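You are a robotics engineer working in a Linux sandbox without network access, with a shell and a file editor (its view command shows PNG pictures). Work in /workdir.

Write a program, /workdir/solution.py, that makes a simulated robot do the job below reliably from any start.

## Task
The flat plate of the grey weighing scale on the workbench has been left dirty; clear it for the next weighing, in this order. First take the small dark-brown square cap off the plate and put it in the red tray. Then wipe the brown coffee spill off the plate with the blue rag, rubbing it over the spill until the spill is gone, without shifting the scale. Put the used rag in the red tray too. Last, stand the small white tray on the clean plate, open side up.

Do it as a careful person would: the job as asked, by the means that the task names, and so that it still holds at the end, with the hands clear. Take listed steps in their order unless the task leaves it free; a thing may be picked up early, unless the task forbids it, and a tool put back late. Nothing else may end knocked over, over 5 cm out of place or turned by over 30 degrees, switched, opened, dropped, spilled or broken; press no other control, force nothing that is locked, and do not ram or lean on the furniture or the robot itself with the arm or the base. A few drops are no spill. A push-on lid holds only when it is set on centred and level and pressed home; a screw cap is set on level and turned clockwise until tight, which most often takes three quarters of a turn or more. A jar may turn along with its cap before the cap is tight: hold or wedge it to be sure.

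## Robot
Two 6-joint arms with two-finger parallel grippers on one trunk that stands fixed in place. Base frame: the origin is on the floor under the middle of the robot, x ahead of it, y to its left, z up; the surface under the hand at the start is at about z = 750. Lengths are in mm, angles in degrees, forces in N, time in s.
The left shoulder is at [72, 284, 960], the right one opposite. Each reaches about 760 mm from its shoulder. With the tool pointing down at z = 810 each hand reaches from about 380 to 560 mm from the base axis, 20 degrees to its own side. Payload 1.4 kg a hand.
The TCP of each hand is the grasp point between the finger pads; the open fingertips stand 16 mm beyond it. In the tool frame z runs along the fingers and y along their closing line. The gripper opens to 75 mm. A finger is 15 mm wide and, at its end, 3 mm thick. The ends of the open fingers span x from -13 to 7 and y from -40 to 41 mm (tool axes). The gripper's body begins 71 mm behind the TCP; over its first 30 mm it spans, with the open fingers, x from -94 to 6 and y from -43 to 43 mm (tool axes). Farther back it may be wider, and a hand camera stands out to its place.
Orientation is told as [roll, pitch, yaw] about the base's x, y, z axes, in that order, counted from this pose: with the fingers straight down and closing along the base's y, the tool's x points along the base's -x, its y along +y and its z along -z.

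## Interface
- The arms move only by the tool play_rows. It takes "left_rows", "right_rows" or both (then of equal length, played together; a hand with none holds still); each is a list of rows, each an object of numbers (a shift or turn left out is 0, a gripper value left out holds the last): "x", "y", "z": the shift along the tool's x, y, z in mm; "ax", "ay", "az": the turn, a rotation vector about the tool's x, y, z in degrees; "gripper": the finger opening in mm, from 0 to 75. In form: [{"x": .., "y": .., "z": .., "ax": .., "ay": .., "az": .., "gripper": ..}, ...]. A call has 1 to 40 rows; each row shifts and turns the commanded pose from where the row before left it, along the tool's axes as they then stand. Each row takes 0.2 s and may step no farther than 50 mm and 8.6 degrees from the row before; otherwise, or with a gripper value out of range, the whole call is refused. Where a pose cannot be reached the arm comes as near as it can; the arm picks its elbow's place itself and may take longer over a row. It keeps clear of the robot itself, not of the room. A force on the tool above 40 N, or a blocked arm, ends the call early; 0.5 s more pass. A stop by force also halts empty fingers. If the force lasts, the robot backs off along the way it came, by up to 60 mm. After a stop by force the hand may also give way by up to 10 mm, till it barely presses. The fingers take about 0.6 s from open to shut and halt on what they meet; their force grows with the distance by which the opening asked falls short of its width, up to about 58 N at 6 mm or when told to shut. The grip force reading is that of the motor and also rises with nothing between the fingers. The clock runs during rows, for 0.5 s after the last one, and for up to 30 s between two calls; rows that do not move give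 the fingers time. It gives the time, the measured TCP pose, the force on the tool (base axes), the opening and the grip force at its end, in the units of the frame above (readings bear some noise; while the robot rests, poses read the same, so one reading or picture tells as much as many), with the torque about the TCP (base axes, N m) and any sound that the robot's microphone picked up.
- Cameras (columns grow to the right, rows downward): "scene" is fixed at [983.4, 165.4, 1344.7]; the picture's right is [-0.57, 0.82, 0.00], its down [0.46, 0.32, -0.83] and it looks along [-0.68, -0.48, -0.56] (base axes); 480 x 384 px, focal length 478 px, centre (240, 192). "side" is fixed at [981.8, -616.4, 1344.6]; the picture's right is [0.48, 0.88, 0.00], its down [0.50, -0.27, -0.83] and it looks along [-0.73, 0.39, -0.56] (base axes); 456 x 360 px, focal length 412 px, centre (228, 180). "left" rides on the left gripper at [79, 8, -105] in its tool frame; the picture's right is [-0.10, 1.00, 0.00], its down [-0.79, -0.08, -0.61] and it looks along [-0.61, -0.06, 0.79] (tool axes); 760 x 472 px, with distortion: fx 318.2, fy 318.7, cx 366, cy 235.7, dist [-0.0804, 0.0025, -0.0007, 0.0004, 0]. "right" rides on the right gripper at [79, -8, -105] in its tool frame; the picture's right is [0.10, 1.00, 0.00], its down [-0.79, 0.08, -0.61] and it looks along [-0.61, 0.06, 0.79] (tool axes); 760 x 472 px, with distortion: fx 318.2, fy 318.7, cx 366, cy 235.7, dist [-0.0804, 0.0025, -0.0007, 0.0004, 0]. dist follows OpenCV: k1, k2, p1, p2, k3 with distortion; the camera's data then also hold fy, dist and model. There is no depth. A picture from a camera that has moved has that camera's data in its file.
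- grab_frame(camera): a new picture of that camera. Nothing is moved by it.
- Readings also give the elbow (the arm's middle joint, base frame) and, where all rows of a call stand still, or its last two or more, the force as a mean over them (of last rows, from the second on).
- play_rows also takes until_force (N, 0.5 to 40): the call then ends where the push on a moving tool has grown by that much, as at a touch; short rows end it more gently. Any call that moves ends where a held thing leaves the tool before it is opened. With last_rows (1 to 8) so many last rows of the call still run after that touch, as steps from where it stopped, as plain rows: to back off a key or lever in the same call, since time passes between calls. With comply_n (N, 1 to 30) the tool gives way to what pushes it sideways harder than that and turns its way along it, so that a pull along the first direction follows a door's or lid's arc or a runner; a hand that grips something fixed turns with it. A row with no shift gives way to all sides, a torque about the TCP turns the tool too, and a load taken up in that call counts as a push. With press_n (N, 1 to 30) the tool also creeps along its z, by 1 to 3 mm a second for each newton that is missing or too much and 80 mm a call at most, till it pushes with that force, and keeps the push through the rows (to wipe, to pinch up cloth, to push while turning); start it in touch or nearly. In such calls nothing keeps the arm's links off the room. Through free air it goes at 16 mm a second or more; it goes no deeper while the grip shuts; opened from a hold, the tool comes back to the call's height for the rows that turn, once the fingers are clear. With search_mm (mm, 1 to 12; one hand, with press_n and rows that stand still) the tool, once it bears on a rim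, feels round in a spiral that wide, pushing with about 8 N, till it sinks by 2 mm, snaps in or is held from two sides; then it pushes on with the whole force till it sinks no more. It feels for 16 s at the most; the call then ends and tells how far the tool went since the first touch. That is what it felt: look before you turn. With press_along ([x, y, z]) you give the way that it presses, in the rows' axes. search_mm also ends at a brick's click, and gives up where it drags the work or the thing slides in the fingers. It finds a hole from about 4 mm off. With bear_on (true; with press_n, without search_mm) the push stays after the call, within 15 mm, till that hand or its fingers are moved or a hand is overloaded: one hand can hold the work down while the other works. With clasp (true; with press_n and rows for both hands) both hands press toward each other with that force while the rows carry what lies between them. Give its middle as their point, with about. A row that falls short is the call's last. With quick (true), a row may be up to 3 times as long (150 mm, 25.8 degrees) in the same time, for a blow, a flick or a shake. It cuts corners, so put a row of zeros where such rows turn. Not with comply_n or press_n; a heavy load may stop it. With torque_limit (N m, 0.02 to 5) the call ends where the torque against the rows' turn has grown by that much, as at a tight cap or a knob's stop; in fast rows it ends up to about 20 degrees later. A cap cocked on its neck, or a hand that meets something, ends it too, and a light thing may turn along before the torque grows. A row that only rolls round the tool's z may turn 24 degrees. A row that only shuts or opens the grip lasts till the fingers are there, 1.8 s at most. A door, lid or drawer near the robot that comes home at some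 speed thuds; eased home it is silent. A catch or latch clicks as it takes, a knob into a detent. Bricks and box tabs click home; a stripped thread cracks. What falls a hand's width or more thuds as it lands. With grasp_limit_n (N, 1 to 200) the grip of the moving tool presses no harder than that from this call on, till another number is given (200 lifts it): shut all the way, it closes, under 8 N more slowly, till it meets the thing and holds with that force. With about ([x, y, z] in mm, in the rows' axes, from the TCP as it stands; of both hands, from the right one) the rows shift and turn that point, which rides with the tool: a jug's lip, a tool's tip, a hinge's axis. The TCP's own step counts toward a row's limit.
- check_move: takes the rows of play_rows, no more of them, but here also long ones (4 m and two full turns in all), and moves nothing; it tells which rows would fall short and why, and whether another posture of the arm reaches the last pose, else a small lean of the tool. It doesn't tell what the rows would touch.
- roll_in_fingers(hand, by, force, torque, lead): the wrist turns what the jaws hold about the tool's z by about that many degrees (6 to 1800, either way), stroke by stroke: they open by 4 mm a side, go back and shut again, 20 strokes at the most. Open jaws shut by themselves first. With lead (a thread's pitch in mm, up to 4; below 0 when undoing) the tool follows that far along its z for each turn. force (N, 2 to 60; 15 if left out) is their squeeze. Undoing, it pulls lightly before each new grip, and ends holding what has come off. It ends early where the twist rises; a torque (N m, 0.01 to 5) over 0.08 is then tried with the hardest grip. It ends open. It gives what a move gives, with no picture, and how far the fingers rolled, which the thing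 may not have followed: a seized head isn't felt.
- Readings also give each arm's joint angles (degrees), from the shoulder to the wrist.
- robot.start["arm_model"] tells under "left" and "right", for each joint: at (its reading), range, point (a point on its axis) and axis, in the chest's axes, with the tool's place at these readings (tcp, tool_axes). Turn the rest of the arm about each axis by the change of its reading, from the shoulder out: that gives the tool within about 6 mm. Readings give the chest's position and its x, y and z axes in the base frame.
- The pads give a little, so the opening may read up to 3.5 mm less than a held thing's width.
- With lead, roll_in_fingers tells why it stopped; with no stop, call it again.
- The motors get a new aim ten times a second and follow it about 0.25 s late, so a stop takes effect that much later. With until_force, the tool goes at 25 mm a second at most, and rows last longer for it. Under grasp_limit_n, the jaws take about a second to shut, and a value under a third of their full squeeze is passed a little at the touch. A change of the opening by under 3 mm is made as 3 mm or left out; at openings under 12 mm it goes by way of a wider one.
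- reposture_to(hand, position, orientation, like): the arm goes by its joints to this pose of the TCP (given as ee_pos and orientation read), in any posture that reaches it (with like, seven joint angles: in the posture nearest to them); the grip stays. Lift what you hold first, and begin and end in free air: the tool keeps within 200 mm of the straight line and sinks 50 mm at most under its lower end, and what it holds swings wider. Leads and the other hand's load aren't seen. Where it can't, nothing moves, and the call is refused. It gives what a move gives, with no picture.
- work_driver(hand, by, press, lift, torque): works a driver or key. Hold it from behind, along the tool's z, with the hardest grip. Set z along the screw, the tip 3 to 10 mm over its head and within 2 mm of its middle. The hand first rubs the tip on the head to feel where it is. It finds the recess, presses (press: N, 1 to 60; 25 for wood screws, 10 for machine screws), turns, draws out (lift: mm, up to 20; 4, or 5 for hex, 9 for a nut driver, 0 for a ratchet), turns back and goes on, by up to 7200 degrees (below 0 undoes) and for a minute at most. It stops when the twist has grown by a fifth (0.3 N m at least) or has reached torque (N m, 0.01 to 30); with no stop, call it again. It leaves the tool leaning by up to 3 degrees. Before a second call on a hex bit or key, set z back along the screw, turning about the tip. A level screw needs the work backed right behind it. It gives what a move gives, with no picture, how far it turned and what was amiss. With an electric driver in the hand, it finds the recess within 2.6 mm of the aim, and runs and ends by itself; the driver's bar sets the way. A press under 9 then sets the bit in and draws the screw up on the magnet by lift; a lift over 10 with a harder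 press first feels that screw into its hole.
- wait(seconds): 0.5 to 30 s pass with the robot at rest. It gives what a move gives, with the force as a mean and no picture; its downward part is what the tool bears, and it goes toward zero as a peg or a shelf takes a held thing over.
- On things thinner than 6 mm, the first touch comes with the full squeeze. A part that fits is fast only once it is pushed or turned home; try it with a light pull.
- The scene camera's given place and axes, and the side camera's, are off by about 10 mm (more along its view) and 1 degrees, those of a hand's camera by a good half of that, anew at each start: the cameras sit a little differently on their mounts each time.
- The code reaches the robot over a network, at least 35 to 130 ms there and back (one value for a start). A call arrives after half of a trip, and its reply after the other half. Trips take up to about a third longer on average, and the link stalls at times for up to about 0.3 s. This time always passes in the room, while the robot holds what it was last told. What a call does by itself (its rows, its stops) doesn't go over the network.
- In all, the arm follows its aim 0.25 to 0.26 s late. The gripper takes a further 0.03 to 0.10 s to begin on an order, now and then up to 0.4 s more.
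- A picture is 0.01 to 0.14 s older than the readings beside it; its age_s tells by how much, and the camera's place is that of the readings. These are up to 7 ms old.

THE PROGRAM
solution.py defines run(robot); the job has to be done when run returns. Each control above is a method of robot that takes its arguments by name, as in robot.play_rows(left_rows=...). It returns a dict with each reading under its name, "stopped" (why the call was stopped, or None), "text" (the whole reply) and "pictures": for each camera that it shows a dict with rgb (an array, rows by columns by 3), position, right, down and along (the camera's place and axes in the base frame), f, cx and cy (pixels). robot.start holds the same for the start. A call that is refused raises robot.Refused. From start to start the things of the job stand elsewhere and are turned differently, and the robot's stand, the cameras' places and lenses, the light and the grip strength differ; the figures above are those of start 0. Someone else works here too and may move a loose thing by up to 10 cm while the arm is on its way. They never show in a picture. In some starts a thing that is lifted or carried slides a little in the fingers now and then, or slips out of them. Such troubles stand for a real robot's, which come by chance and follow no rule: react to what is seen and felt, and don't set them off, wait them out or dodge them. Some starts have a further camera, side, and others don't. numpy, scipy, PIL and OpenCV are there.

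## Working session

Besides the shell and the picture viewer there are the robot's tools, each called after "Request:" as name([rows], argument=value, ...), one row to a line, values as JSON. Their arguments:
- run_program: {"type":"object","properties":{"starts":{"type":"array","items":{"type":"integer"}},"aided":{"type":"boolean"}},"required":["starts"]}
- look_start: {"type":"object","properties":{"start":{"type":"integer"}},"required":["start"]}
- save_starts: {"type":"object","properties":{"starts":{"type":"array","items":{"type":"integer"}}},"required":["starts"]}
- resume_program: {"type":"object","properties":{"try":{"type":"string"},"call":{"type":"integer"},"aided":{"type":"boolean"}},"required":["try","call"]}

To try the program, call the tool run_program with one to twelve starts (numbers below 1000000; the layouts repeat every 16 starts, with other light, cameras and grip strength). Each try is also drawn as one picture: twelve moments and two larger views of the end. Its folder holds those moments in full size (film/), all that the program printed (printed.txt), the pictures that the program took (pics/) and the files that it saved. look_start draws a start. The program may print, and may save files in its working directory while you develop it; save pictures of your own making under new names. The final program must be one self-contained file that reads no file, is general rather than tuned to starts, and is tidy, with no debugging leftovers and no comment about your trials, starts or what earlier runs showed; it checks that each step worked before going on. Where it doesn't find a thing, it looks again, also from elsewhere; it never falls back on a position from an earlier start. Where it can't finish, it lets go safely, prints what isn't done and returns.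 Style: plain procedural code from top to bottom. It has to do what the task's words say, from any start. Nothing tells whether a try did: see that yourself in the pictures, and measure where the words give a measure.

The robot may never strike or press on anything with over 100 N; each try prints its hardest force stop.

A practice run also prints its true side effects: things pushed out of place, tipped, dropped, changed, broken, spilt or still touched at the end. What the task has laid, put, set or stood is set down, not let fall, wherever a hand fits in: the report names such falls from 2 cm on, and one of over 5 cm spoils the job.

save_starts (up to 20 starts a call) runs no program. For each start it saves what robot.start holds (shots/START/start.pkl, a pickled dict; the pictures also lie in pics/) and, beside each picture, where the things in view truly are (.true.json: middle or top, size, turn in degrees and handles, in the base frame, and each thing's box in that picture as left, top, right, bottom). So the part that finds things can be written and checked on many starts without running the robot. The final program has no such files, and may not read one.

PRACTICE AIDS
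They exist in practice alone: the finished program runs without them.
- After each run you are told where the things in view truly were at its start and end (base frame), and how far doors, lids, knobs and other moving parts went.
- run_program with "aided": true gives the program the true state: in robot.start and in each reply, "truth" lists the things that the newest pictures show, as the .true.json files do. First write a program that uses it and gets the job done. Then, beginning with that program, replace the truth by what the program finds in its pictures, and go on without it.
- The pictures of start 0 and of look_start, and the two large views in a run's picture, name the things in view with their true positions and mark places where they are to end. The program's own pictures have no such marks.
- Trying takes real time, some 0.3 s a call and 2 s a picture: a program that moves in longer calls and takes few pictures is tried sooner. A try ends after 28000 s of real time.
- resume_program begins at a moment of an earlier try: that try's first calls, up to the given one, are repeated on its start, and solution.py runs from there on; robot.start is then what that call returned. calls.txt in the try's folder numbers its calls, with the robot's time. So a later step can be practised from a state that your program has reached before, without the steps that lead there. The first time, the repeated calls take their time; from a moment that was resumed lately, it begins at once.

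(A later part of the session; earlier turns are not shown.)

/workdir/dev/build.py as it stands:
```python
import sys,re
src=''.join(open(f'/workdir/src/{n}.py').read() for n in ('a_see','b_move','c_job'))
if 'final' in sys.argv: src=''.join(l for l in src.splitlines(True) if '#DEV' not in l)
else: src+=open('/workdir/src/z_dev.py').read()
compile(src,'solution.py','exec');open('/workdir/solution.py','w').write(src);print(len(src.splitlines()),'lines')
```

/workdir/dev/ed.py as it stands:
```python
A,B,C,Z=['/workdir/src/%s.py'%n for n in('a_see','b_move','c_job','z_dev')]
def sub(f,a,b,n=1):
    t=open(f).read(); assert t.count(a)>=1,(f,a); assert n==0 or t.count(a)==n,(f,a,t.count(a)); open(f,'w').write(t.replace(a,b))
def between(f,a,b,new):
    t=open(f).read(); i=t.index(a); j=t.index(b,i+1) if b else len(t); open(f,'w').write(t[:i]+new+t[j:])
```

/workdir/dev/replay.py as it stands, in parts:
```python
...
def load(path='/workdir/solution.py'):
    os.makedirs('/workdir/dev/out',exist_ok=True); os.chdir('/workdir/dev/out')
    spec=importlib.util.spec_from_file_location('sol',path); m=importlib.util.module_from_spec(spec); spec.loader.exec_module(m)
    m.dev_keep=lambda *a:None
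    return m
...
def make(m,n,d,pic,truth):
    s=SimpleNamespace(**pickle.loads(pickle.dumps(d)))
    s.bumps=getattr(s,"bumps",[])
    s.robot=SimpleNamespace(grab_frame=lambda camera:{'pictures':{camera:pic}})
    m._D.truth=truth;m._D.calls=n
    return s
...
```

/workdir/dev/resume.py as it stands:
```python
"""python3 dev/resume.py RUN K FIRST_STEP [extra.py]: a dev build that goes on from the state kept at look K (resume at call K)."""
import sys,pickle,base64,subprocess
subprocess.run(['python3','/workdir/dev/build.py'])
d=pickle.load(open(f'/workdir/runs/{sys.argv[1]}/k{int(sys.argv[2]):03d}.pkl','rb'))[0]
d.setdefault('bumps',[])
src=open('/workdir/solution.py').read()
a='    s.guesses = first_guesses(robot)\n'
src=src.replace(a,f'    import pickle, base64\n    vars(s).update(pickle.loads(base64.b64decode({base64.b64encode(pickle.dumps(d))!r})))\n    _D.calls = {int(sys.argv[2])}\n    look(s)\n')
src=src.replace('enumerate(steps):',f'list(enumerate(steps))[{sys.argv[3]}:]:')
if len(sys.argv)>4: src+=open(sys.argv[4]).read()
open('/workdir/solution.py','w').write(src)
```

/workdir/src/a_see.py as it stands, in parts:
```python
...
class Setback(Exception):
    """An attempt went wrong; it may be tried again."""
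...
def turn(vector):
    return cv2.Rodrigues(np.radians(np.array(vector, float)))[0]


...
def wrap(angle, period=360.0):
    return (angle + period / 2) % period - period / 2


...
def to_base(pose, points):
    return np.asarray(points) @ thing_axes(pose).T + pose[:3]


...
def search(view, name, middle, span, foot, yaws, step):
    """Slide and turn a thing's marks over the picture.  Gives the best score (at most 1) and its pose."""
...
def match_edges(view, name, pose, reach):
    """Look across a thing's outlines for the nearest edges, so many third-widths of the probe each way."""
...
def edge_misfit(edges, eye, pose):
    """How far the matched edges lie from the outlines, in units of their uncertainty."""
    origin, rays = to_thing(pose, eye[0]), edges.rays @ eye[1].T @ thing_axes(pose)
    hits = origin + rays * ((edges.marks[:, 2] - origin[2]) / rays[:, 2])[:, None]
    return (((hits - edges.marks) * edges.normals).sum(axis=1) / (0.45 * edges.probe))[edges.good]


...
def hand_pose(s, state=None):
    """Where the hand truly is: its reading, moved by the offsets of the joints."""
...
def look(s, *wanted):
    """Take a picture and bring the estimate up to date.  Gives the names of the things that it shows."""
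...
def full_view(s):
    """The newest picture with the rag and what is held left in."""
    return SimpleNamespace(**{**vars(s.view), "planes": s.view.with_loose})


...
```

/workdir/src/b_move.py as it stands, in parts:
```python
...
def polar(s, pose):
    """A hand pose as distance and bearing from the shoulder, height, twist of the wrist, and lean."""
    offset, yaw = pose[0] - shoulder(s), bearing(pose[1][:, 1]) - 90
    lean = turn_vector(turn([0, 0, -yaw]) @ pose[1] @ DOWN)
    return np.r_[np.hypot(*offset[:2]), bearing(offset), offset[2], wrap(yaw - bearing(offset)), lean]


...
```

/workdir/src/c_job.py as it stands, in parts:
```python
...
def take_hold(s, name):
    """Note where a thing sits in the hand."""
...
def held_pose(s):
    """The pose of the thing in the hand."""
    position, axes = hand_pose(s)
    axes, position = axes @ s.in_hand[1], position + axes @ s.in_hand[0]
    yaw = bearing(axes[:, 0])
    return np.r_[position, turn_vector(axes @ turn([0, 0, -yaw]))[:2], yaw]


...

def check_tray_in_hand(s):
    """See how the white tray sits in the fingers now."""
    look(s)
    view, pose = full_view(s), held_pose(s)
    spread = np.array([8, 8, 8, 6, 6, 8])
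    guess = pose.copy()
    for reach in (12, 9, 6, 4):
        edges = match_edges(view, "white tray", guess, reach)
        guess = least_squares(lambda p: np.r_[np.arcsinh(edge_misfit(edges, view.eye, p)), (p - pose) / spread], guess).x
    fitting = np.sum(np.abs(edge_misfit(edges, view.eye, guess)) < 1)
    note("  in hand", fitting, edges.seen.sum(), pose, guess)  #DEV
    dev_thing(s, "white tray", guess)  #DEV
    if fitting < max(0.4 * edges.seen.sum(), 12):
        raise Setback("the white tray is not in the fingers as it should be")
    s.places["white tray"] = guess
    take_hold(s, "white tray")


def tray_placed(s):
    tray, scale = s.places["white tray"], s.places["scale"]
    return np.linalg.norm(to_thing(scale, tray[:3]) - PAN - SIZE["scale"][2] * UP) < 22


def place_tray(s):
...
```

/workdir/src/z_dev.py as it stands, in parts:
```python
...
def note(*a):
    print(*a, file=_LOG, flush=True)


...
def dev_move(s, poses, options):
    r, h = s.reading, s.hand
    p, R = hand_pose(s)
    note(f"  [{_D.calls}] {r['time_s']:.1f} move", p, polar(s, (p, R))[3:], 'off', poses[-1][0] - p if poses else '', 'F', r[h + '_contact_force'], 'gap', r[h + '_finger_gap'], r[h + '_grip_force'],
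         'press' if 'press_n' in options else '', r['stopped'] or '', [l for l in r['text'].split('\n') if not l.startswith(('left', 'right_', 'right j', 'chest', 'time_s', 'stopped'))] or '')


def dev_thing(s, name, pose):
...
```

View /workdir/runs/026_start28/film.png

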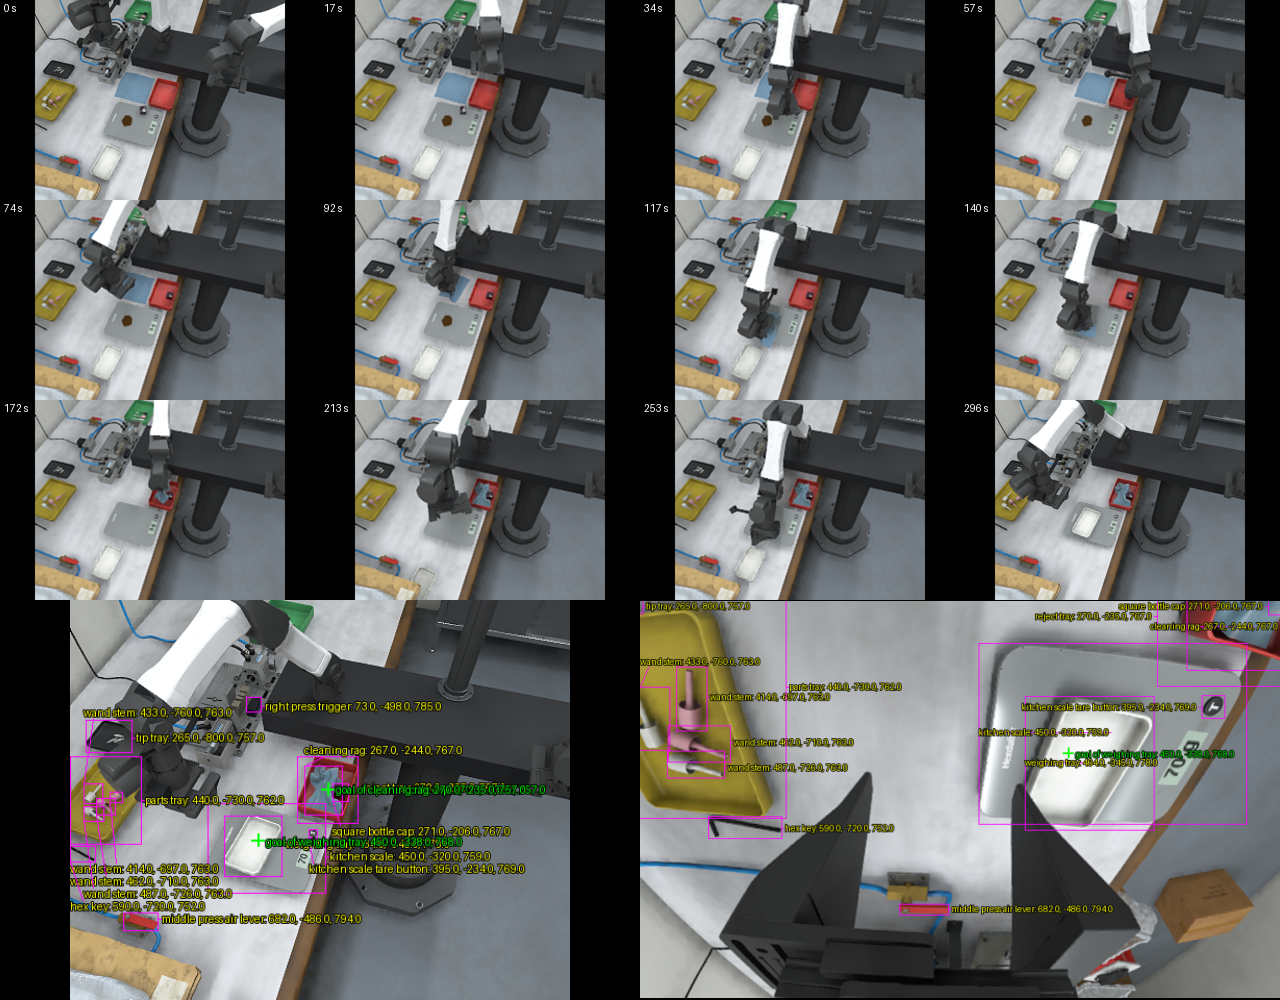

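```bash
cd /workdir && python3 - <<'E'
import sys; sys.path.insert(0,'dev')
from ed import *
between(C,'def check_tray_in_hand(s)','def tray_placed','''def check_tray_in_hand(s):
    """See how the white tray sits in the fingers now.  It can slide and swing only in the plane of the pads."""
    look(s)
    view, (position, axes), (shift, spin) = full_view(s), hand_pose(s), s.in_hand
    slide, spread = np.zeros(6), np.array([7, 2, 3, 1, 4, 1.5])

    def slid(slide):
        s.in_hand = slide[:3] + turn(slide[3:]) @ shift, turn(slide[3:]) @ spin
        return held_pose(s)

    for reach in (12, 9, 6, 4):
        edges = match_edges(view, "white tray", slid(slide), reach)
        slide = least_squares(lambda x: np.r_[np.arcsinh(edge_misfit(edges, view.eye, slid(x))), x / spread], slide).x
    s.places["white tray"] = slid(slide)
    fitting = np.sum(np.abs(edge_misfit(edges, view.eye, s.places["white tray"])) < 1)
    note("  in hand", fitting, edges.seen.sum(), slide)  #DEV
    dev_thing(s, "white tray", s.places["white tray"])  #DEV
    take_hold(s, "white tray")
    if fitting < max(0.4 * edges.seen.sum(), 12):
        raise Setback("the white tray is not in the fingers as it should be")


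''')
sub(C,'view, (position, axes), (shift, spin) = full_view(s), hand_pose(s), s.in_hand','view, (shift, spin) = full_view(s), s.in_hand')
E
python3 dev/build.py; cat > dev/t5.py <<'E'
import sys;sys.path.insert(0,'/workdir/dev')
from replay import *
m=load();m.dev_look=lambda *a:None
E=[]
for run in sorted(os.listdir('/workdir/runs')):
    if run<'014': continue
    prev=None
    for f in sorted(glob.glob(f'/workdir/runs/{run}/k*.pkl'),key=lambda f:int(re.search(r'k(\d+)',os.path.basename(f)).group(1))):
        d,wanted,pic,truth=pickle.load(open(f,'rb'))
        if d.get('held')!='white tray' or len(d['state'])!=34 or 'weighing tray' not in truth: prev=None; continue
        pic['rgb']=cv2.imread(f[:-3]+'png')[...,::-1].copy()
        s=make(m,0,d,pic,truth); log=[]; m.note=lambda *a:log.append(a)
        s.taken_at=None
        if prev is not None: s.in_hand=prev
        before=s.in_hand
        try: m.check_tray_in_hand(s); ok=''
        except m.Setback: ok='FAIL'
        prev=s.in_hand
        t=truth['weighing tray']; p=m.held_pose(s); s.in_hand=before; q=m.held_pose(s)
        def err(p):
            c=m.to_base(p,[0,0,10]); return np.r_[c-t['centre'],m.wrap(p[5]-t['yaw'],180),np.hypot(*p[3:5])-t['tilt']]
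        l=[a for a in log if a[0].strip()=='in hand'][0]
        print(run,os.path.basename(f),'lean %.0f'%m.polar(s,m.hand_pose(s))[5],l[1],l[2],l[3],'| err',err(p),'unfit',err(q),'tilt',t['tilt'],ok)
        E.append((err(p),err(q)))
E=np.array(E);print(np.sqrt((E**2).mean(axis=0)))
E
python3 dev/t5.py | sed 's/  */ /g; s/\[ /[/g' | tail -70
```

```text
1511 lines
017_start27 k150.pkl lean -32 22 46 [3.6 0.2 -2.4 -0.7 -3. 0.5] | err [4.2 1.6 2.7 -0.7 2.5] unfit [7.7 2.7 2.2 -0.7 -0.6] tilt 1 
017_start27 k155.pkl lean -31 24 46 [0. 0.3 -1.3 -0.5 0.3 -0.3] | err [4.3 1.6 2.4 -0.1 -1.6] unfit [4.4 0.9 1.8 -0.6 -1.2] tilt 5 
017_start49 k172.pkl lean -0 8 14 [1.9 3.6 -0.6 0.2 -1.7 -0.9] | err [9.7 -7.5 12.4 0.9 -14.2] unfit [8.1 -3.4 11.4 -0. -15.6] tilt 17 FAIL
017_start65 k198.pkl lean 23 43 47 [-0.5 1.3 -0.9 -0.2 -0.8 -1. ] | err [-1.6 -1.7 1.2 0.5 0.5] unfit [-3.3 -2.6 1.2 -0.3 0.6] tilt 0 
017_start65 k206.pkl lean 23 29 29 [-1.4 -1.4 1.5 -0.1 -2.3 -0. ] | err [-0.2 0.6 -1.7 1.3 0.5] unfit [1.3 2. 1.1 1.3 -0.7] tilt 2 
017_start7 k158.pkl lean -31 34 36 [1.4 -0.2 -1. -0.2 0.5 0.4] | err [5.1 -0.8 1.3 -0.9 0.9] unfit [6.9 0.2 1.9 -0.7 0.2] tilt 1 
017_start7 k164.pkl lean -33 35 36 [0.5 0.2 -0.3 -0. 0. 0.1] | err [3.5 1.4 1.2 -0.4 -0.2] unfit [4.2 1.3 1.3 -0.3 -0.2] tilt 1 
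019_start16 k158.pkl lean -32 38 44 [1.3 -0.8 -1.6 0.5 0. 0.6] | err [0.6 1. 1.3 0.3 -0.6] unfit [2.1 0.8 0.7 1. -0.7] tilt 1 
019_start16 k163.pkl lean -31 34 45 [-0.8 0.1 0.5 -0. 0.2 -0.7] | err [1.5 -1.1 0.7 0.4 0.1] unfit [1.2 -1.4 1.2 -0.2 -0.3] tilt 1 
019_start19 k157.pkl lean -32 44 47 [-0.9 0.2 1.1 0.4 0.1 1.4] | err [1.7 -1.8 -0.1 -1.5 -0.1] unfit [1.9 -1.8 0.8 -0.2 -0.5] tilt 1 
019_start19 k162.pkl lean -32 37 47 [0.4 0.7 -0.8 -0.3 -0.1 0.3] | err [-0.1 0.2 0.5 -2.1 -0.3] unfit [0.8 -0.4 0.5 -2. -0.5] tilt 1 
019_start21 k169.pkl lean -12 47 47 [0.7 0. -0.5 -0.5 0.4 -0.3] | err [1.1 0.6 2.1 0.8 -0.4] unfit [1.6 0.3 2.3 0.4 -0.9] tilt 1 
019_start21 k174.pkl lean -11 45 46 [0.1 0.3 0.2 -0.6 -0.3 -0.3] | err [1.3 0.3 0.5 0.3 0. ] unfit [0.9 -0.3 1.2 -0.1 0.6] tilt 1 
019_start23 k180.pkl lean -31 33 38 [-0.1 1.5 1.4 -0.4 -0.3 0.3] | err [4.6 1.1 1.1 -0.3 -0.1] unfit [4.4 -0.7 2.5 -0.3 -0.5] tilt 1 
019_start23 k185.pkl lean -31 34 38 [0.1 0.1 -1.2 -0.7 0.2 0.4] | err [2.6 2.1 0.6 0.3 0.3] unfit [3.4 1.8 0.3 0.3 0.5] tilt 0 
019_start24 k153.pkl lean -32 40 43 [-0.2 0.4 -1.6 -0.5 -0.2 -0.1] | err [-1.5 3.2 0.4 -0.1 -0.6] unfit [-1.3 2. -1.6 -0.5 -0.2] tilt 1 
019_start24 k158.pkl lean -33 43 43 [-0.4 -0.5 1.5 -0.3 0. -0.6] | err [0.2 -0.4 0.2 0.4 0.2] unfit [-0.3 -0.2 1.3 -0.2 0.2] tilt 1 
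019_start25 k153.pkl lean -31 42 43 [-0.5 -0.2 -0.7 -0.2 -0.4 -0.7] | err [-0.1 3.2 1.2 0.8 0.2] unfit [0.4 2.9 0.4 0.2 0.3] tilt 0 
019_start25 k158.pkl lean -32 38 43 [0.1 -0.1 -0.4 0.1 0.1 -0.4] | err [1.5 -0.9 0.2 1.4 -0.1] unfit [2.2 -0.9 0.3 1.1 -0.2] tilt 1 
019_start33 k210.pkl lean 22 46 48 [-0.5 0.7 -2.2 0.3 -0.4 -0.6] | err [-3.6 -2.8 0.6 0.9 -0.3] unfit [-5.5 -3.1 -1.1 0.3 -0.3] tilt 1 
019_start33 k218.pkl lean 22 47 47 [-1.1 1.1 -0.8 0. 0.3 0.2] | err [-0.4 -1.9 -1.6 0.3 -0.4] unfit [-1.6 -0.8 -2. 0.4 -0.5] tilt 1 
019_start34 k190.pkl lean -32 35 38 [-2.2 1.2 -0.4 -0.9 -0.6 0.4] | err [1.7 1. -0.1 -0.5 0.2] unfit [1.6 -1.4 -1.3 -0.6 -0.9] tilt 2 
019_start34 k196.pkl lean -31 33 37 [0.4 0.3 -0.1 -0.1 0.2 0.6] | err [2.8 -0.4 1.4 -1. -0.6] unfit [3.6 -0.4 1.9 -0.5 -0.2] tilt 1 
019_start50 k161.pkl lean -32 36 38 [-0.4 0.1 -1.1 -1.1 -0.2 0.5] | err [1. 1.7 0.2 0.2 0.8] unfit [1.4 1.5 -0.3 0.1 -0.4] tilt 2 
019_start50 k167.pkl lean -32 34 38 [-0.2 0.7 0.6 0.2 0.2 0.3] | err [2.7 -0.6 0.5 -1. 0.6] unfit [2.5 -1.1 1. -0.6 0.6] tilt 1 
019_start81 k198.pkl lean 22 46 47 [-0.5 -1. -0.2 0.3 -0. -0.9] | err [-1.3 0.2 0.3 -1. 0.2] unfit [-2.2 1.7 0.3 -1.9 0.3] tilt 1 
020_start81 k232.pkl lean 22 47 47 [-1. 0.6 0. -0. 0.7 -0.3] | err [-0.3 -0.6 1.4 -0.2 1.1] unfit [-1.3 -0.9 1.6 -0.5 0.8] tilt 0 
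020_start81 k240.pkl lean 21 47 47 [0.2 0.9 1.1 -0.3 -2.8 0.1] | err [1.4 -2.1 -2.5 -0.2 -0.5] unfit [0.3 -1.9 -0.4 0.2 -2.5] tilt 4 
021_start17 k251.pkl lean 22 47 48 [0.6 -0.7 -0.6 0.1 -0. 0.2] | err [-3.1 -1.9 0.5 -0.8 -0.4] unfit [-2.6 -1.3 -0.4 -0.7 -0.2] tilt 1 
021_start17 k284.pkl lean -0 43 43 [-1.7 0.9 0.4 0.3 0.1 0.5] | err [-3.1 -5. -2.6 -0.5 0.4] unfit [-1.7 -6.7 -2. -0. 0.6] tilt 0 
021_start17 k288.pkl lean -0 28 28 [-0. 0.3 0.2 -0. -0.1 -0.8] | err [-3.9 -6.6 -2.5 -0.6 0.4] unfit [-3.5 -6.2 -2.4 -1.4 0.3] tilt 0 
021_start3 k186.pkl lean -32 43 47 [1.4 0.8 -0.1 -0.4 0.1 -0.1] | err [2. -0.3 1.5 -1.4 0. ] unfit [3. -1. 2.4 -1.7 0.3] tilt 0 
021_start3 k212.pkl lean -0 41 42 [0.8 1.5 -0.4 0.1 -0.2 0.8] | err [-0.1 -0.9 0.5 -0.3 -0.2] unfit [-1.5 -1.4 0.1 0.4 -0.3] tilt 1 
021_start3 k217.pkl lean -0 41 42 [-0.8 0. -0.7 0. 0.3 0.2] | err [-0.7 -0.1 0.4 0.1 -0.3] unfit [-1.5 -0.1 -0.3 0.3 -0.1] tilt 1 
021_start4 k231.pkl lean -22 38 41 [0.2 1.9 0.1 0.4 -0. 0.6] | err [0.7 2.6 1.2 -0. 0.3] unfit [-0.9 1.8 1.5 0.7 0.2] tilt 0 
021_start4 k259.pkl lean -1 40 41 [-0.7 -0.5 -0.8 0.1 0.1 0. ] | err [-1.2 -2.3 0.6 0.6 0.6] unfit [-1.8 -1.7 -0.1 0.6 0.6] tilt 0 
021_start4 k262.pkl lean -0 40 41 [0. 0.1 -0.3 0.3 0.2 0.1] | err [-1.5 -2.5 -0.3 -0.2 0.1] unfit [-1.4 -2.6 -0.4 -0.1 0.4] tilt 1 
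021_start5 k227.pkl lean -32 36 41 [-1. 1.5 -0.3 -0.3 -0.1 0. ] | err [1.6 -0.1 1.9 1.2 0.4] unfit [-0. 0.3 1. 1.1 0.6] tilt 0 
021_start5 k255.pkl lean -19 44 45 [0.5 0.3 0.3 0.3 0.7 0.3] | err [14. -0.1 -1.2 1.7 -2.5] unfit [13.9 -0.5 -0.7 2.3 -3.1] tilt 9 
021_start5 k259.pkl lean -20 43 45 [0. -0.1 -1.2 0.1 0.2 -0.3] | err [0. -2.2 0.5 1. 0. ] unfit [0.7 -1.9 -0.5 0.7 -0.1] tilt 3 
021_start6 k206.pkl lean -32 20 36 [9.5 1.4 -5.9 -0.5 -2.1 2.6] | err [-11.3 3.2 -0.5 -2.3 1.8] unfit [-2.1 1.5 -3.5 -0.3 -0.5] tilt 1 
021_start6 k238.pkl lean -12 43 44 [8.2 1.3 1.4 -0.4 1.1 -0.2] | err [-0.4 0.5 0.9 0.8 -0. ] unfit [7.4 -0.7 4.4 0.5 -0.3] tilt 1 
021_start6 k242.pkl lean -13 42 45 [1.8 0.6 3.8 -0.7 -0.8 -0.2] | err [-0.6 0.5 2.3 0.9 0.1] unfit [-0.1 -0.2 6.8 0.6 -0.7] tilt 1 
024_start18 k154.pkl lean -32 35 38 [2.8 0.6 -0. -0.7 0.1 -0.1] | err [-2.1 1.5 1.7 -0.6 -0.7] unfit [-0. 2.5 3.5 -1. -0.6] tilt 1 
024_start18 k159.pkl lean -32 34 38 [0.2 0.3 -0.6 -0.5 0.4 0.5] | err [-2.3 1.7 1.7 -0.3 0.2] unfit [-1.5 1.3 2. -0.2 1. ] tilt 0 
024_start26 k161.pkl lean -32 45 46 [-2.9 -0.5 -1.4 0.8 -0.5 1.3] | err [3.6 -0.8 0.7 -0.9 -0.2] unfit [2.6 -0.2 -2.1 0.6 -0.4] tilt 1 
024_start26 k167.pkl lean -31 38 46 [-0.4 0.8 0.5 -0.2 0.3 0.4] | err [0.4 1.4 0.8 -1.9 -1.1] unfit [0.2 0.5 1.6 -1.6 -1.5] tilt 2 
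024_start29 k158.pkl lean -32 33 36 [-0.7 -0.8 -1.3 0.3 -0.6 0.9] | err [0.4 -1.9 2.9 -0.9 -0.4] unfit [-0.2 -0.5 1.1 -0. -0.1] tilt 1 
024_start29 k164.pkl lean -32 21 36 [-0.2 0.4 -0.2 -0.2 0.2 0.4] | err [3.3 -0.4 5.8 0.6 -3.9] unfit [3.4 -0.7 5.9 0.8 -3.5] tilt 4 
024_start29 k194.pkl lean -32 32 36 [-0.1 -0.7 -1.7 -0.2 -0.3 1. ] | err [1.8 -2.1 2.6 -0.5 1. ] unfit [1.9 -0.5 1.3 0.2 0.3] tilt 0 
024_start29 k200.pkl lean -31 17 35 [-2. 1.4 0.6 -0.6 0. 0.2] | err [6.8 -0.9 7.7 0.8 -6.6] unfit [4.8 -2.6 7.7 0.6 -6.7] tilt 7 
024_start29 k239.pkl lean 0 44 44 [-1.3 -0.6 -1.5 0.3 -0.9 -0.2] | err [-0.9 -2.4 -0.6 -0. 1. ] unfit [-2.6 -2. -2.4 -0.2 0.2] tilt 0 
024_start29 k243.pkl lean 1 43 43 [0.3 0.4 -0.6 -0. 0.3 0.2] | err [-1. -3.4 -0.4 -0.1 -0.4] unfit [-0.5 -3.7 -0.9 0.1 -0.4] tilt 1 
024_start30 k156.pkl lean -32 39 41 [-0.3 -0.3 -3.9 0.6 0.1 0.1] | err [-2. 1.2 1.5 0.1 -0.7] unfit [-1.3 3.3 -2.3 0.5 -0.3] tilt 1 
024_start30 k161.pkl lean -32 36 41 [-0.2 -0.6 0.7 -0.6 -0. -0.3] | err [-1.5 0.5 1.1 0. 0.1] unfit [-2.4 0.9 1.9 -0.5 0.4] tilt 0 
024_start33 k188.pkl lean 22 47 48 [-0.5 -0.4 -2.3 0.3 0.1 -0.3] | err [-3.1 -5. 0.9 0.2 -0.2] unfit [-4.6 -4.3 -1.3 -0.2 -0.4] tilt 1 
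024_start33 k196.pkl lean 21 48 48 [-1. 1. -0.5 0. 0.4 0.2] | err [-1.4 -2.6 -1.3 0.7 -0.7] unfit [-2.4 -1.7 -1.6 0.8 -0.4] tilt 1 
024_start50 k150.pkl lean -32 36 38 [-1.1 0.4 -0.1 -0.2 -0.7 0.5] | err [0.8 -1.3 0.1 -0.6 0.2] unfit [0.5 -2.2 -0.6 -0.3 -0.4] tilt 2 
024_start50 k156.pkl lean -32 34 38 [-0. 0.3 -0.8 -0.6 0. 0.3] | err [4.2 1.3 0.2 0.2 -0.2] unfit [4.5 0.8 -0. 0.1 0.3] tilt 1 
024_start65 k167.pkl lean 23 44 47 [0.8 -0.6 -1.9 0.2 -0.4 -0.1] | err [-3.1 -3.7 0.4 0.2 -0.5] unfit [-3.2 -3. -1.5 0.1 -0.3] tilt 1 
024_start65 k175.pkl lean 22 48 48 [-0.5 -0.9 -0.6 0.1 0.3 0.2] | err [-0.1 -0.6 -1.3 -0.4 0.7] unfit [0.8 -0.1 -1.9 -0.3 0.7] tilt 0 
024_start98 k158.pkl lean -32 35 38 [0.4 0.2 -0.5 -1.4 -0.7 0.3] | err [1.9 -1.3 -1.6 0.2 1.6] unfit [2.6 -1.7 -1.3 -0.2 0.2] tilt 1 
024_start98 k164.pkl lean -31 34 39 [0.3 0.3 -0.1 0.3 0.1 0. ] | err [6.3 0.8 -1.8 0.7 -0.9] unfit [6.7 0.6 -1.9 0.9 -1.1] tilt 2 
026_start28 k339.pkl lean -32 35 39 [2.3 0.8 -0.3 -0.6 0.6 -0. ] | err [2.5 -0.1 0.8 -1.2 -0.1] unfit [4.4 -1.4 2.4 -1.5 -0.8] tilt 1 
026_start28 k344.pkl lean -29 33 39 [0.7 0.3 -0.8 0. -0. 0. ] | err [1.8 2.4 1.2 -0.6 0.1] unfit [2.8 2. 0.9 -0.4 0.1] tilt 5 
[[3.5 2.2 2.4 0.8 2.1]
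 [3.6 2.1 2.6 0.8 2.3]]
```

```bash
cd /workdir && python3 - <<'E'
import sys; sys.path.insert(0,'dev')
from ed import *
between(C,'def check_tray_in_hand(s)','def tray_placed','''def check_tray_in_hand(s):
    """See how the white tray sits in the fingers now.  It can slide and swing only in the plane of the pads."""
    look(s)
    view, (shift, spin), spread, fits = full_view(s), s.in_hand, np.array([7, 2, 3, 1, 5, 1.5]), []

    def slid(slide):
        s.in_hand = slide[:3] + turn(slide[3:]) @ shift, turn(slide[3:]) @ spin
        return held_pose(s)

    def misfit(slide):
        return np.r_[np.arcsinh(edge_misfit(edges, view.eye, slid(slide))), slide / spread]

    for slide in [np.array([x, 0, 0, 0, swing, 0.0]) for x in (0, 8, -8) for swing in (0, 4, -4, 8, -8)]:
        for reach in (9, 6, 4):
            edges = match_edges(view, "white tray", slid(slide), reach)
            slide = least_squares(misfit, slide).x
        fitting = np.sum(np.abs(edge_misfit(edges, view.eye, slid(slide))) < 1)
        fits.append((fitting - np.sum((slide / spread) ** 2), fitting / max(edges.seen.sum(), 30), slide))
    _, share, slide = max(fits, key=lambda fit: fit[0])
    s.places["white tray"] = slid(slide)
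    note("  in hand", round(share, 2), "", slide)  #DEV
    dev_thing(s, "white tray", s.places["white tray"])  #DEV
    take_hold(s, "white tray")
    if share < 0.4:
        raise Setback("the white tray is not in the fingers as it should be")


''')
E
python3 dev/build.py; time python3 dev/t5.py | sed 's/  */ /g; s/\[ /[/g' > /tmp/o.txt; tail -2 /tmp/o.txt; awk '$5<0.8 || $NF>2' /tmp/o.txt
```

```text
1516 lines
[[3.1 2.2 1.9 0.8 1.9]
 [3.5 2.1 2.6 0.8 2.3]]
017_start27 k155.pkl lean -31 0.85 [-0.4 0.1 -0.5 -0. 0.2 -0.1] | err [2.4 0.4 0.5 -1.2 -0.5] unfit [2.2 0.2 -0.1 -1.3 -0.7] tilt 5 
017_start49 k172.pkl lean -0 0.33 [1.8 3.6 -0.1 0.3 -0.6 -0.9] | err [9.9 -7.5 11.5 0.9 -15. ] unfit [8.1 -3.4 11.4 -0. -15.6] tilt 17 FAIL
019_start16 k163.pkl lean -31 0.78 [-0.6 -0.1 0.3 0.1 0.4 -0.6] | err [1.7 -1. 0.6 0.5 0.1] unfit [1.5 -1. 1.1 0. -0.4] tilt 1 
019_start19 k162.pkl lean -32 0.74 [0.4 0.8 -0.9 -0.2 0. 0.4] | err [-0.3 0.4 0.6 -2.2 -0.4] unfit [0.8 -0.4 0.5 -2. -0.5] tilt 1 
020_start81 k240.pkl lean 21 1.0 [0.3 1. 1.1 -0.3 -2.6 0. ] | err [1.3 -2.1 -2.6 -0.1 -0.5] unfit [0.1 -2. -0.7 0.1 -2.4] tilt 4 
021_start5 k255.pkl lean -19 0.98 [0.7 0.3 0.1 0.4 0.7 0.4] | err [13.9 0. -1.1 1.6 -2.5] unfit [13.9 -0.5 -0.7 2.3 -3.1] tilt 9 
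021_start5 k259.pkl lean -20 0.96 [-0.2 -0.1 -0.9 -0. 0.3 -0.4] | err [0.1 -2.1 0.5 1. 0.1] unfit [0.5 -1.9 -0.4 0.6 -0.1] tilt 3 
024_start29 k164.pkl lean -32 0.81 [0.9 0.4 0.7 0.1 4.7 -0. ] | err [1.7 -0.6 1. 0.5 0.7] unfit [3.3 -0.9 5.8 0.7 -3.6] tilt 4 
024_start29 k200.pkl lean -31 0.76 [1.2 0.5 -0.7 -0.8 7.2 -0.2] | err [1.7 -1.7 1.5 1.1 0.3] unfit [4.7 -2.6 7.6 0.6 -6.6] tilt 7 
026_start28 k344.pkl lean -29 0.85 [0.9 0.2 -1.1 -0.1 0. 0.1] | err [1.6 2.4 1.3 -0.6 -0. ] unfit [2.9 2. 0.9 -0.5 0.1] tilt 5 
 [3.5 2.1 2.6 0.8 2.3]]
real	1m53.624s
user	1m53.406s
sys	0m0.392s
```

```bash
cd /workdir && python3 - <<'E'
import sys; sys.path.insert(0,'dev')
from ed import *
sub(C,'if share < 0.4:','if share < 0.55:')
sub(Z,"""not l.startswith(('left', 'right_', 'right j', 'chest', 'time_s', 'stopped'))""","""not l.startswith(('left_', 'left j', 'right_', 'right j', 'chest', 'time_s', 'stopped'))""")
E
python3 dev/resume.py 024_start97 168 3
```

```text
1516 lines
```

Request:
resume_program(try="024_start97", call=168, aided=true)

```text
start 97: the program ran to its end; ended at 346 s after 557 calls; force stops 0; side effects: none; picture: runs/027_start97/film.png
truly, at the start (base frame, mm): square bottle cap middle [205.0, 300.0, 781.0], turned 61.0 degrees; reject tray middle [247.0, 124.0, 767.0], turned -48.0 degrees; cleaning rag middle [375.0, 245.0, 751.0], its own corners [[261.0, 242.0, 751.0], [374.0, 134.0, 751.0], [485.0, 245.0, 753.0], [371.0, 354.0, 751.0]], 100% lying open; weighing tray middle [55.0, 501.0, 760.0], turned -7.0 degrees; kitchen scale pan top [204.0, 345.0, 768.0], turned -45.0 degrees; kitchen scale middle [191.0, 332.0, 759.0], turned -45.0 degrees; kitchen scale tare button middle [169.0, 233.0, 769.0], slid to -0.0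 (shut 0.0, open 2.0); middle press air lever middle [145.0, 614.0, 794.0], turned to 0.0 degrees (shut 90.0, open 0.0); right press trigger middle [583.0, 192.0, 785.0], slid to -0.0 (shut 0.0, open 3.0); wand stem middle [483.0, 574.0, 763.0], turned 20.0 degrees; wand stem middle [458.0, 616.0, 763.0], turned -68.0 degrees; parts tray middle [488.0, 615.0, 762.0], turned -48.0 degrees
truly, at the end (base frame, mm): square bottle cap middle [223.0, 99.0, 767.0], turned 138.0 degrees; reject tray middle [247.0, 124.0, 767.0], turned -48.0 degrees; cleaning rag middle [248.0, 127.0, 772.0], its own corners [[223.0, 124.0, 755.0], [236.0, 83.0, 755.0], [298.0, 94.0, 755.0], [241.0, 178.0, 755.0]], 30% lying open; weighing tray middle [10.0, 414.0, 760.0], turned -4.0 degrees; kitchen scale pan top [204.0, 345.0, 768.0], turned -45.0 degrees; middle press air lever middle [145.0, 614.0, 794.0], turned to 0.0 degrees (shut 90.0, open 0.0); kitchen scale middle [191.0, 332.0, 759.0], turned -45.0 degrees; kitchen scale tare button middle [169.0, 233.0, 769.0], slid to -0.0 (shut 0.0, open 2.0); middle press trigger middle [-262.0, 650.0, 785.0], slid to -0.0 (shut 0.0, open 3.0); hex key middle [375.0, 714.0, 752.0], turned 35.0 degrees; wand stem middle [483.0, 574.0, 763.0], turned 20.0 degrees; wand stem middle [458.0, 616.0, 763.0], turned -68.0 degrees; wand stem middle [452.0, 645.0, 763.0], turned -61.0 degrees; wand stem middle [-146.0, 847.0, 905.0], turned -169.0 degrees; wand stem middle [-128.0, 864.0, 905.0], turned -137.0 degrees; parts tray middle [488.0, 615.0, 762.0], turned -48.0 degrees
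truly, parts that move: kitchen scale tare button slides from 0 (shut) to 2 (open) mm: -0 at the start, -0 to -0 on the way, -0 at the end; middle press air lever turns from 90 (shut) to 0 (open) degrees: 0 at the start, 0 to 0 on the way, 0 at the end; right press trigger slides from 0 (shut) to 3 (open) mm: -0 at the start, -0 to -0 on the way, -0 at the end; staking pin slides from 0 (shut) to 6 (open) mm: -0 at the start, -0 to -0 on the way, -0 at the end; middle press trigger slides from 0 (shut) to 3 (open) mm: -0 at the start, -0 to -0 on the way, -0 at the end
Setback while trying to stand the white tray on the plate: no way to reach the place
Setback while trying to stand the white tray on the plate: no way to reach the place
Setback while trying to stand the white tray on the plate: no way to reach the place
Setback while trying to stand the white tray on the plate: no way to reach the place
Setback while trying to stand the white tray on the plate: no way to reach the place
Not done: stand the white tray on the plate
```

```bash
cd /workdir && grep -v "search\|span\|   fit" runs/027_start97/log.txt | cut -c1-230 | sed 's/left hand would fall short: row [0-9, ]*//' | head -130
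```

```text
  [169] look ['white tray'] dq [ 0.5 -0.   0.   0.1 -1.8  0.2  2.9] tcp err [-2.3  6.4 -1.7] mount [-0.1 -0.5  0.2 -3.6 -2.7 -7.5]
       white tray [ 55.3 497.2 750.1   0.    0.2 171.5] err [ 0.3 -3.8  0.1] yaw -1.5 rel [ 0.5 -2.7 -0.3] tilt 0 
===== stand the white tray on the plate
   wide white tray 0.86 0.45 [ 55.3 497.2 750.    0.    0.  171. ]
   wide white tray 0.41 0.45 [ 72.8 487.2 768.    0.    0.  171. ]
  [170] look ['white tray'] dq [ 0.5 -0.   0.   0.  -1.7  0.   2.8] tcp err [-2.1  6.3 -1.4] mount [-0.1 -0.5  0.2 -3.6 -2.7 -7.4]
       white tray [ 55.6 497.1 750.1   0.    0.3 171.5] err [ 0.6 -3.9  0.1] yaw -1.5 rel [ 0.6 -2.3 -0.3] tilt 0 
   wide white tray 0.86 0.45 [ 55.6 497.1 750.    0.    0.  171. ]
   wide white tray 0.42 0.45 [ 73.1 487.1 768.    0.    0.  171. ]
  [171] look ['white tray'] dq [ 0.4 -0.   0.   0.  -1.7 -0.   2.8] tcp err [-2.   6.1 -1.2] mount [-0.1 -0.5  0.2 -3.6 -2.8 -7.4]
       white tray [ 55.8 496.9 750.1   0.    0.3 171.5] err [ 0.8 -4.1  0.1] yaw -1.5 rel [ 0.7 -2.1 -0.3] tilt 0 
    option 8.19 [ 82.6 531.8 822.1] [ 233.1   84.4 -137.7  -92.9   -0.    22.3   -0. ]
      check 0 0 12 24 every row is in reach
  [173] 240.2 move [121.1 485.3 869.3] [32.5  1.1 -4.2 -0. ] off [-1.   3.5  2.2] F [0.8, -1.5, 1.2] gap 74.4 0.0   
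  [174] 243.1 move [114.6 506.1 853.2] [-27.    0.1   8.    0. ] off [-0.1  2.5  0.8] F [-3.5, -4.3, -0.1] gap 74.4 0.2   
  [175] 246.1 move [107.9 526.9 835.4] [-86.9  -0.   22.1  -0. ] off [-1.   1.3  0.9] F [1.3, 3.5, -1.4] gap 74.4 0.0   
   wide white tray 0.25 0.21 [ 20.8 411.9 750.    0.    0.  177. ]
   wide white tray 0.22 0.24 [  8.3 421.9 768.    0.    0.  174. ]
  [176] look [] dq [ 0.4 -0.   0.   0.  -1.7 -0.   2.8] tcp err [-2.2  0.6 -2.7] mount [-0.1 -0.5  0.2 -3.6 -2.8 -7.4]
    option -7.71 [122.1 474.3 890. ] [185.2  70.4 -69.8  90.8  -0.  -20.   -0. ]
      check 0 0 12 13 every row is in reach
  [178] 250.1 move [114.2 512.  853.5] [-28.5   0.6   8.9   0. ] off [-0.1 -2.6  0.1] F [2.2, 3.2, -2.3] gap 74.4 0.0   
  [179] 253.0 move [119.3 494.6 875. ] [31.5 -0.9 -5.4  0. ] off [-0.5 -2.8 -3.2] F [1.3, 4.0, 1.2] gap 74.4 0.1   
  [180] 256.0 move [119.8 473.9 888.1] [ 90.4  -0.6 -20.    0.1] off [2.2 0.5 1.9] F [-1.3, 2.9, -0.3] gap 74.4 0.1   
   wide white tray 0.15 0.2 [ 33.3 409.4 750.    0.    0.  174. ]
   wide white tray 0.12 0.2 [ 63.3 406.9 768.    0.    0.  174. ]
  [181] look [] dq [ 0.4 -0.   0.   0.  -1.7 -0.   2.8] tcp err [-2.1  6.2 -1.1] mount [-0.1 -0.5  0.2 -3.6 -2.8 -7.4]
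    option -8.7 [180.1 479.3 970. ] [215.9  56.2  10.2 -92.1   0.   15.   -0. ]
      check 0 0 13 14 every row is in reach
  [183] 260.0 move [138.1 476.9 913.2] [35.2 -0.2 -8.8  0. ] off [-0.7  0.7  0.1] F [-1.0, -1.5, -1.5] gap 74.4 0.0   
  [184] 262.9 move [156.5 476.2 939.3] [-21.4  -0.6   1.6  -0. ] off [-0.6  3.4 -0.7] F [-3.1, -2.0, -2.0] gap 74.4 0.1   
  [185] 265.9 move [177.3 478.9 963.5] [-77.3   0.6  11.5   0.1] off [-2.1  0.7  0.3] F [1.3, 2.5, 0.9] gap 74.4 0.1   
  [186] 267.1 move [179.7 479.3 970.5] [-92.3   0.1  14.7   0. ] off [ 0.4 -0.  -0.5] F [-0.9, 2.4, 0.1] gap 74.4 0.0   
   wide white tray 0.22 0.22 [ 27.1 407.6 750.    0.    0.  174. ]
   wide white tray 0.2 0.21 [ 24.6 412.6 768.    0.    0.  174. ]
  [187] look ['scale', 'white tray'] dq [-0.7 -0.2  0.  -0.7 -1.2  0.6  2.9] tcp err [-4.9  3.5  2.2] mount [-0.1 -0.5  0.2 -3.4 -2.7 -7.7]
       scale [192.  329.1 750.1  -0.2   0.4 314.7] err [ 1.  -2.9  0.1] yaw -0.3 rel [0. 0. 0.] tilt 0 
       white tray [ 23.1 410.9 750.   -0.   -0.  174.7] err [13.1 -3.1 -0. ] yaw -1.3 rel [ 9.   7.4 -1. ] tilt 0 
  approach white tray 95.57406698146647
    option 36.05 [-22.2 512.4 822.2] [ 227.8  111.1 -137.6  -26.4   -0.    22.    -0. ]
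      check 0 0 8 20 (row 9: the arm would meet the robot's body; short by 61.0 mm and 0.0 degrees; another posture o
    option 117.9 [ 99.3 501.3 822.2] [ 205.2   78.9 -137.6    5.8   -0.    22.    -0. ]
      check 60 0 7 19 (row 7: the arm would meet the robot's body; short by 21.0 mm and 9.0 degrees; another po
    option 120.74 [ 43.5 527.8 818.5] [ 228.5   94.1 -141.3   80.6    0.     0.     0. ]
      check 120 0 12 24 (row 12: the arm would meet the robot's body; short by 32.0 mm and 15.0 degrees
    option 120.81 [ 61.4 526.1 818.5] [ 226.2   89.6 -141.3   85.1    0.     0.     0. ]
      check 120 0 12 24 (row 12: the arm would meet the robot's body; short by 34.0 mm and 16.0 degrees
    option 121.31 [ 46.7 527.5 819.6] [ 227.9   93.3 -140.2   81.4    0.   -12.    -0. ]
      check 120 0 12 24 (row 12: the arm would meet the robot's body; short by 35.0 mm and 16.0 degrees
    option 121.46 [ 79.3 524.5 818.5] [ 225.4   85.1 -141.3   89.7    0.     0.     0. ]
      check 120 0 12 24 (row 12: the arm would meet the robot's body; short by 36.0 mm and 17.0 degrees
    option 121.47 [ 73.4 525.  818.5] [ 225.5   86.6 -141.3  -91.8   -0.    -0.     0. ]
      check 60 0 8 20 (row 7: the arm would meet the robot's body; short by 7.0 mm and 1.0 degrees; 
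      check 120 0 10 22 (row 10: the arm would meet the robot's body; short by 45.0 mm and 3.0 degrees;
    option 121.58 [ 64.6 525.8 819.6] [ 226.    88.8 -140.2   86.     0.   -12.    -0. ]
      check 120 0 12 24 (row 12: the arm would meet the robot's body; short by 37.0 mm and 17.0 degrees
    option 121.58 [ 25.6 529.4 818.5] [ 232.1   98.5 -141.3   76.2    0.     0.     0. ]
      check 120 0 11 23 (row 11: the arm would meet the robot's body; short by 30.0 mm and 13.0 degrees
    option 121.69 [ 28.8 529.1 819.6] [ 231.3   97.7 -140.2   77.     0.   -12.    -0. ]
      check 120 0 12 24 (row 12: the arm would meet the robot's body; short by 34.0 mm and 15.0 degrees
    option 121.8 [ 58.  526.4 820.9] [ 226.5   90.5 -138.9   84.3    0.    12.     0. ]
      check 120 0 12 24 (row 12: the arm would meet the robot's body; short by 32.0 mm and 15.0 degrees
    option 121.99 [ 49.2 527.2 820. ] [ 227.6   92.7 -139.8   82.1    0.   -22.    -0. ]
      check 120 0 12 24 (row 12: the arm would meet the robot's body; short by 39.0 mm and 18.0 degrees
    option 122.09 [ 40.1 528.1 820.8] [ 229.    95.  -139.    79.8    0.    12.     0. ]
      check 60 0 11 23 (row 10: the arm would meet the robot's body; short by 3.0 mm and 2.0 degre
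      check 120 0 11 23 (row 11: the arm would meet the robot's body; short by 30.0 mm and 13.0 degrees
    option 122.17 [ 31.3 528.9 819.9] [ 230.8   97.1 -139.9   77.6    0.   -22.    -0. ]
      check 120 0 12 24 (row 12: the arm would meet the robot's body; short by 37.0 mm and 17.0 degrees
    option 122.18 [ 82.6 524.2 819.6] [ 225.4   84.2 -140.2   90.5    0.   -12.    -0. ]
      check 180 0 13 25 (row 13: the arm would meet the robot's body; short by 40.0 mm and 13.0 degrees
    option 122.21 [ 67.2 525.6 820. ] [ 225.8   88.2 -139.8   86.6    0.   -22.    -0. ]
      check 180 0 13 25 (row 13: the arm would meet the robot's body; short by 42.0 mm and 13.0 degrees
    option 36.05 [-22.2 512.4 822.2] [ 227.8  111.1 -137.6  -26.4   -0.    22.    -0. ]
      check 0 0 8 20 (row 9: the arm would meet the robot's body; short by 61.0 mm and 0.0 degrees; another posture o
    option 117.9 [ 99.3 501.3 822.2] [ 205.2   78.9 -137.6    5.8   -0.    22.    -0. ]
      check 60 0 7 19 (row 7: the arm would meet the robot's body; short by 21.0 mm and 9.0 degrees; another po
    option 120.74 [ 43.5 527.8 818.5] [ 228.5   94.1 -141.3   80.6    0.     0.     0. ]
      check 120 0 12 24 (row 12: the arm would meet the robot's body; short by 32.0 mm and 15.0 degrees
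    option 120.81 [ 61.4 526.1 818.5] [ 226.2   89.6 -141.3   85.1    0.     0.     0. ]
      check 120 0 12 24 (row 12: the arm would meet the robot's body; short by 34.0 mm and 16.0 degrees
    option 121.31 [ 46.7 527.5 819.6] [ 227.9   93.3 -140.2   81.4    0.   -12.    -0. ]
      check 120 0 12 24 (row 12: the arm would meet the robot's body; short by 35.0 mm and 16.0 degrees
    option 121.46 [ 79.3 524.5 818.5] [ 225.4   85.1 -141.3   89.7    0.     0.     0. ]
      check 120 0 12 24 (row 12: the arm would meet the robot's body; short by 36.0 mm and 17.0 degrees
    option 121.47 [ 73.4 525.  818.5] [ 225.5   86.6 -141.3  -91.8   -0.    -0.     0. ]
      check 60 0 8 20 (row 7: the arm would meet the robot's body; short by 7.0 mm and 1.0 degrees; 
      check 120 0 10 22 (row 10: the arm would meet the robot's body; short by 45.0 mm and 3.0 degrees;
    option 121.58 [ 64.6 525.8 819.6] [ 226.    88.8 -140.2   86.     0.   -12.    -0. ]
      check 120 0 12 24 (row 12: the arm would meet the robot's body; short by 37.0 mm and 17.0 degrees
    option 121.58 [ 25.6 529.4 818.5] [ 232.1   98.5 -141.3   76.2    0.     0.     0. ]
      check 120 0 11 23 (row 11: the arm would meet the robot's body; short by 30.0 mm and 13.0 degrees
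    option 121.69 [ 28.8 529.1 819.6] [ 231.3   97.7 -140.2   77.     0.   -12.    -0. ]
      check 120 0 12 24 (row 12: the arm would meet the robot's body; short by 34.0 mm and 15.0 degrees
    option 121.8 [ 58.  526.4 820.9] [ 226.5   90.5 -138.9   84.3    0.    12.     0. ]
      check 120 0 12 24 (row 12: the arm would meet the robot's body; short by 32.0 mm and 15.0 degrees
    option 121.99 [ 49.2 527.2 820. ] [ 227.6   92.7 -139.8   82.1    0.   -22.    -0. ]
      check 120 0 12 24 (row 12: the arm would meet the robot's body; short by 39.0 mm and 18.0 degrees
    option 122.09 [ 40.1 528.1 820.8] [ 229.    95.  -139.    79.8    0.    12.     0. ]
      check 60 0 11 23 (row 10: the arm would meet the robot's body; short by 3.0 mm and 2.0 degre
      check 120 0 11 23 (row 11: the arm would meet the robot's body; short by 30.0 mm and 13.0 degrees
    option 122.17 [ 31.3 528.9 819.9] [ 230.8   97.1 -139.9   77.6    0.   -22.    -0. ]
      check 120 0 12 24 (row 12: the arm would meet the robot's body; short by 37.0 mm and 17.0 degrees
    option 122.18 [ 82.6 524.2 819.6] [ 225.4   84.2 -140.2   90.5    0.   -12.    -0. ]
      check 180 0 13 25 (row 13: the arm would meet the robot's body; short by 40.0 mm and 13.0 degrees
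    option 122.21 [ 67.2 525.6 820. ] [ 225.8   88.2 -139.8   86.6    0.   -22.    -0. ]
      check 180 0 13 25 (row 13: the arm would meet the robot's body; short by 42.0 mm and 13.0 degrees
   wide white tray 0.28 0.24 [ 23.1 410.9 750.    0.    0.  177. ]
   wide white tray 0.25 0.22 [ 23.1 415.9 768.    0.    0.  177. ]
  [224] look ['scale', 'white tray'] dq [-0.4 -0.1  0.  -1.  -0.8  0.7  3.2] tcp err [-4.8  3.   3.5] mount [-0.  -0.4  0.2 -3.4 -2.7 -7.7]
       scale [192.  329.1 750.1  -0.2   0.4 314.7] err [ 1.  -2.9  0.1] yaw -0.3 rel [0. 0. 0.] tilt 0 
       white tray [ 22.9 410.3 749.9  -0.   -0.1 175.4] err [12.9 -3.7 -0.1] yaw -0.6 rel [ 9.4  6.8 -1.1] tilt 0 
    option 29.14 [ 38.5 526.7 772.9] [ 227.8   95.4 -186.9 -105.4  -36.    -0.    -0. ]
      check 0 0 7 19 (row 7: the arm would meet the robot's body; short by 14.0 mm and 4.0 degrees; another po
    option 30.54 [ 53.  518.9 772.9] [ 219.1   91.8 -186.9   78.2   36.     0.     0. ]
      check 0 0 12 24 (row 11: the arm would meet the robot's body; short by 8.0 mm and 9.0 degrees; 
      check 60 0 12 24 (row 12: the arm would meet the robot's body; short by 14.0 mm and 9.0 degrees; ano
    option 31.46 [ 78.3 522.9 772.9] [ 223.7   85.3 -186.9   84.7   36.     0.     0. ]
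      check 0 0 12 24 (row 11: the arm would meet the robot's body; short by 4.0 mm and 5.0 degrees; 
      check 60 0 12 24 (row 12: the arm would meet the robot's body; short by 10.0 mm and 7.0 degrees; another
    option 31.83 [ 37.8 516.4 771.5] [ 217.6   95.8 -188.3 -105.8  -44.    -0.    -0. ]
      check 0 0 7 19 (row 7: the arm would meet the robot's body; short by 23.0 mm and 6.0 degrees; ano
    option 31.92 [ 61.4 524.2 772.9] [ 224.3   89.6 -186.9   80.4   36.     0.     0. ]
      check 0 0 12 24 (row 12: the arm would meet the robot's body; short by 18.0 mm and 18.0 degrees; anothe
    option 32.75 [ 44.4 525.6 772.9] [ 226.2   93.9 -186.9   76.1   36.     0.     0. ]
      check 0 0 11 23 (row 11: the arm would meet the robot's body; short by 13.0 mm and 13.0 degrees; anothe
    option 32.79 [ 34.8 520.4 772.9] [ 221.9   96.5 -186.9   73.5   36.     0.     0. ]
      check 0 0 11 23 (row 11: the arm would meet the robot's body; short by 22.0 mm and 21.0 degrees; an
    option 32.89 [ 29.9 521.5 772.9] [ 223.6   97.7 -186.9  102.3   36.    -0.    -0. ]
      check 0 0 13 25 (row 12: the arm would meet the robot's body; short by 14.0 mm and 15.0 deg
```

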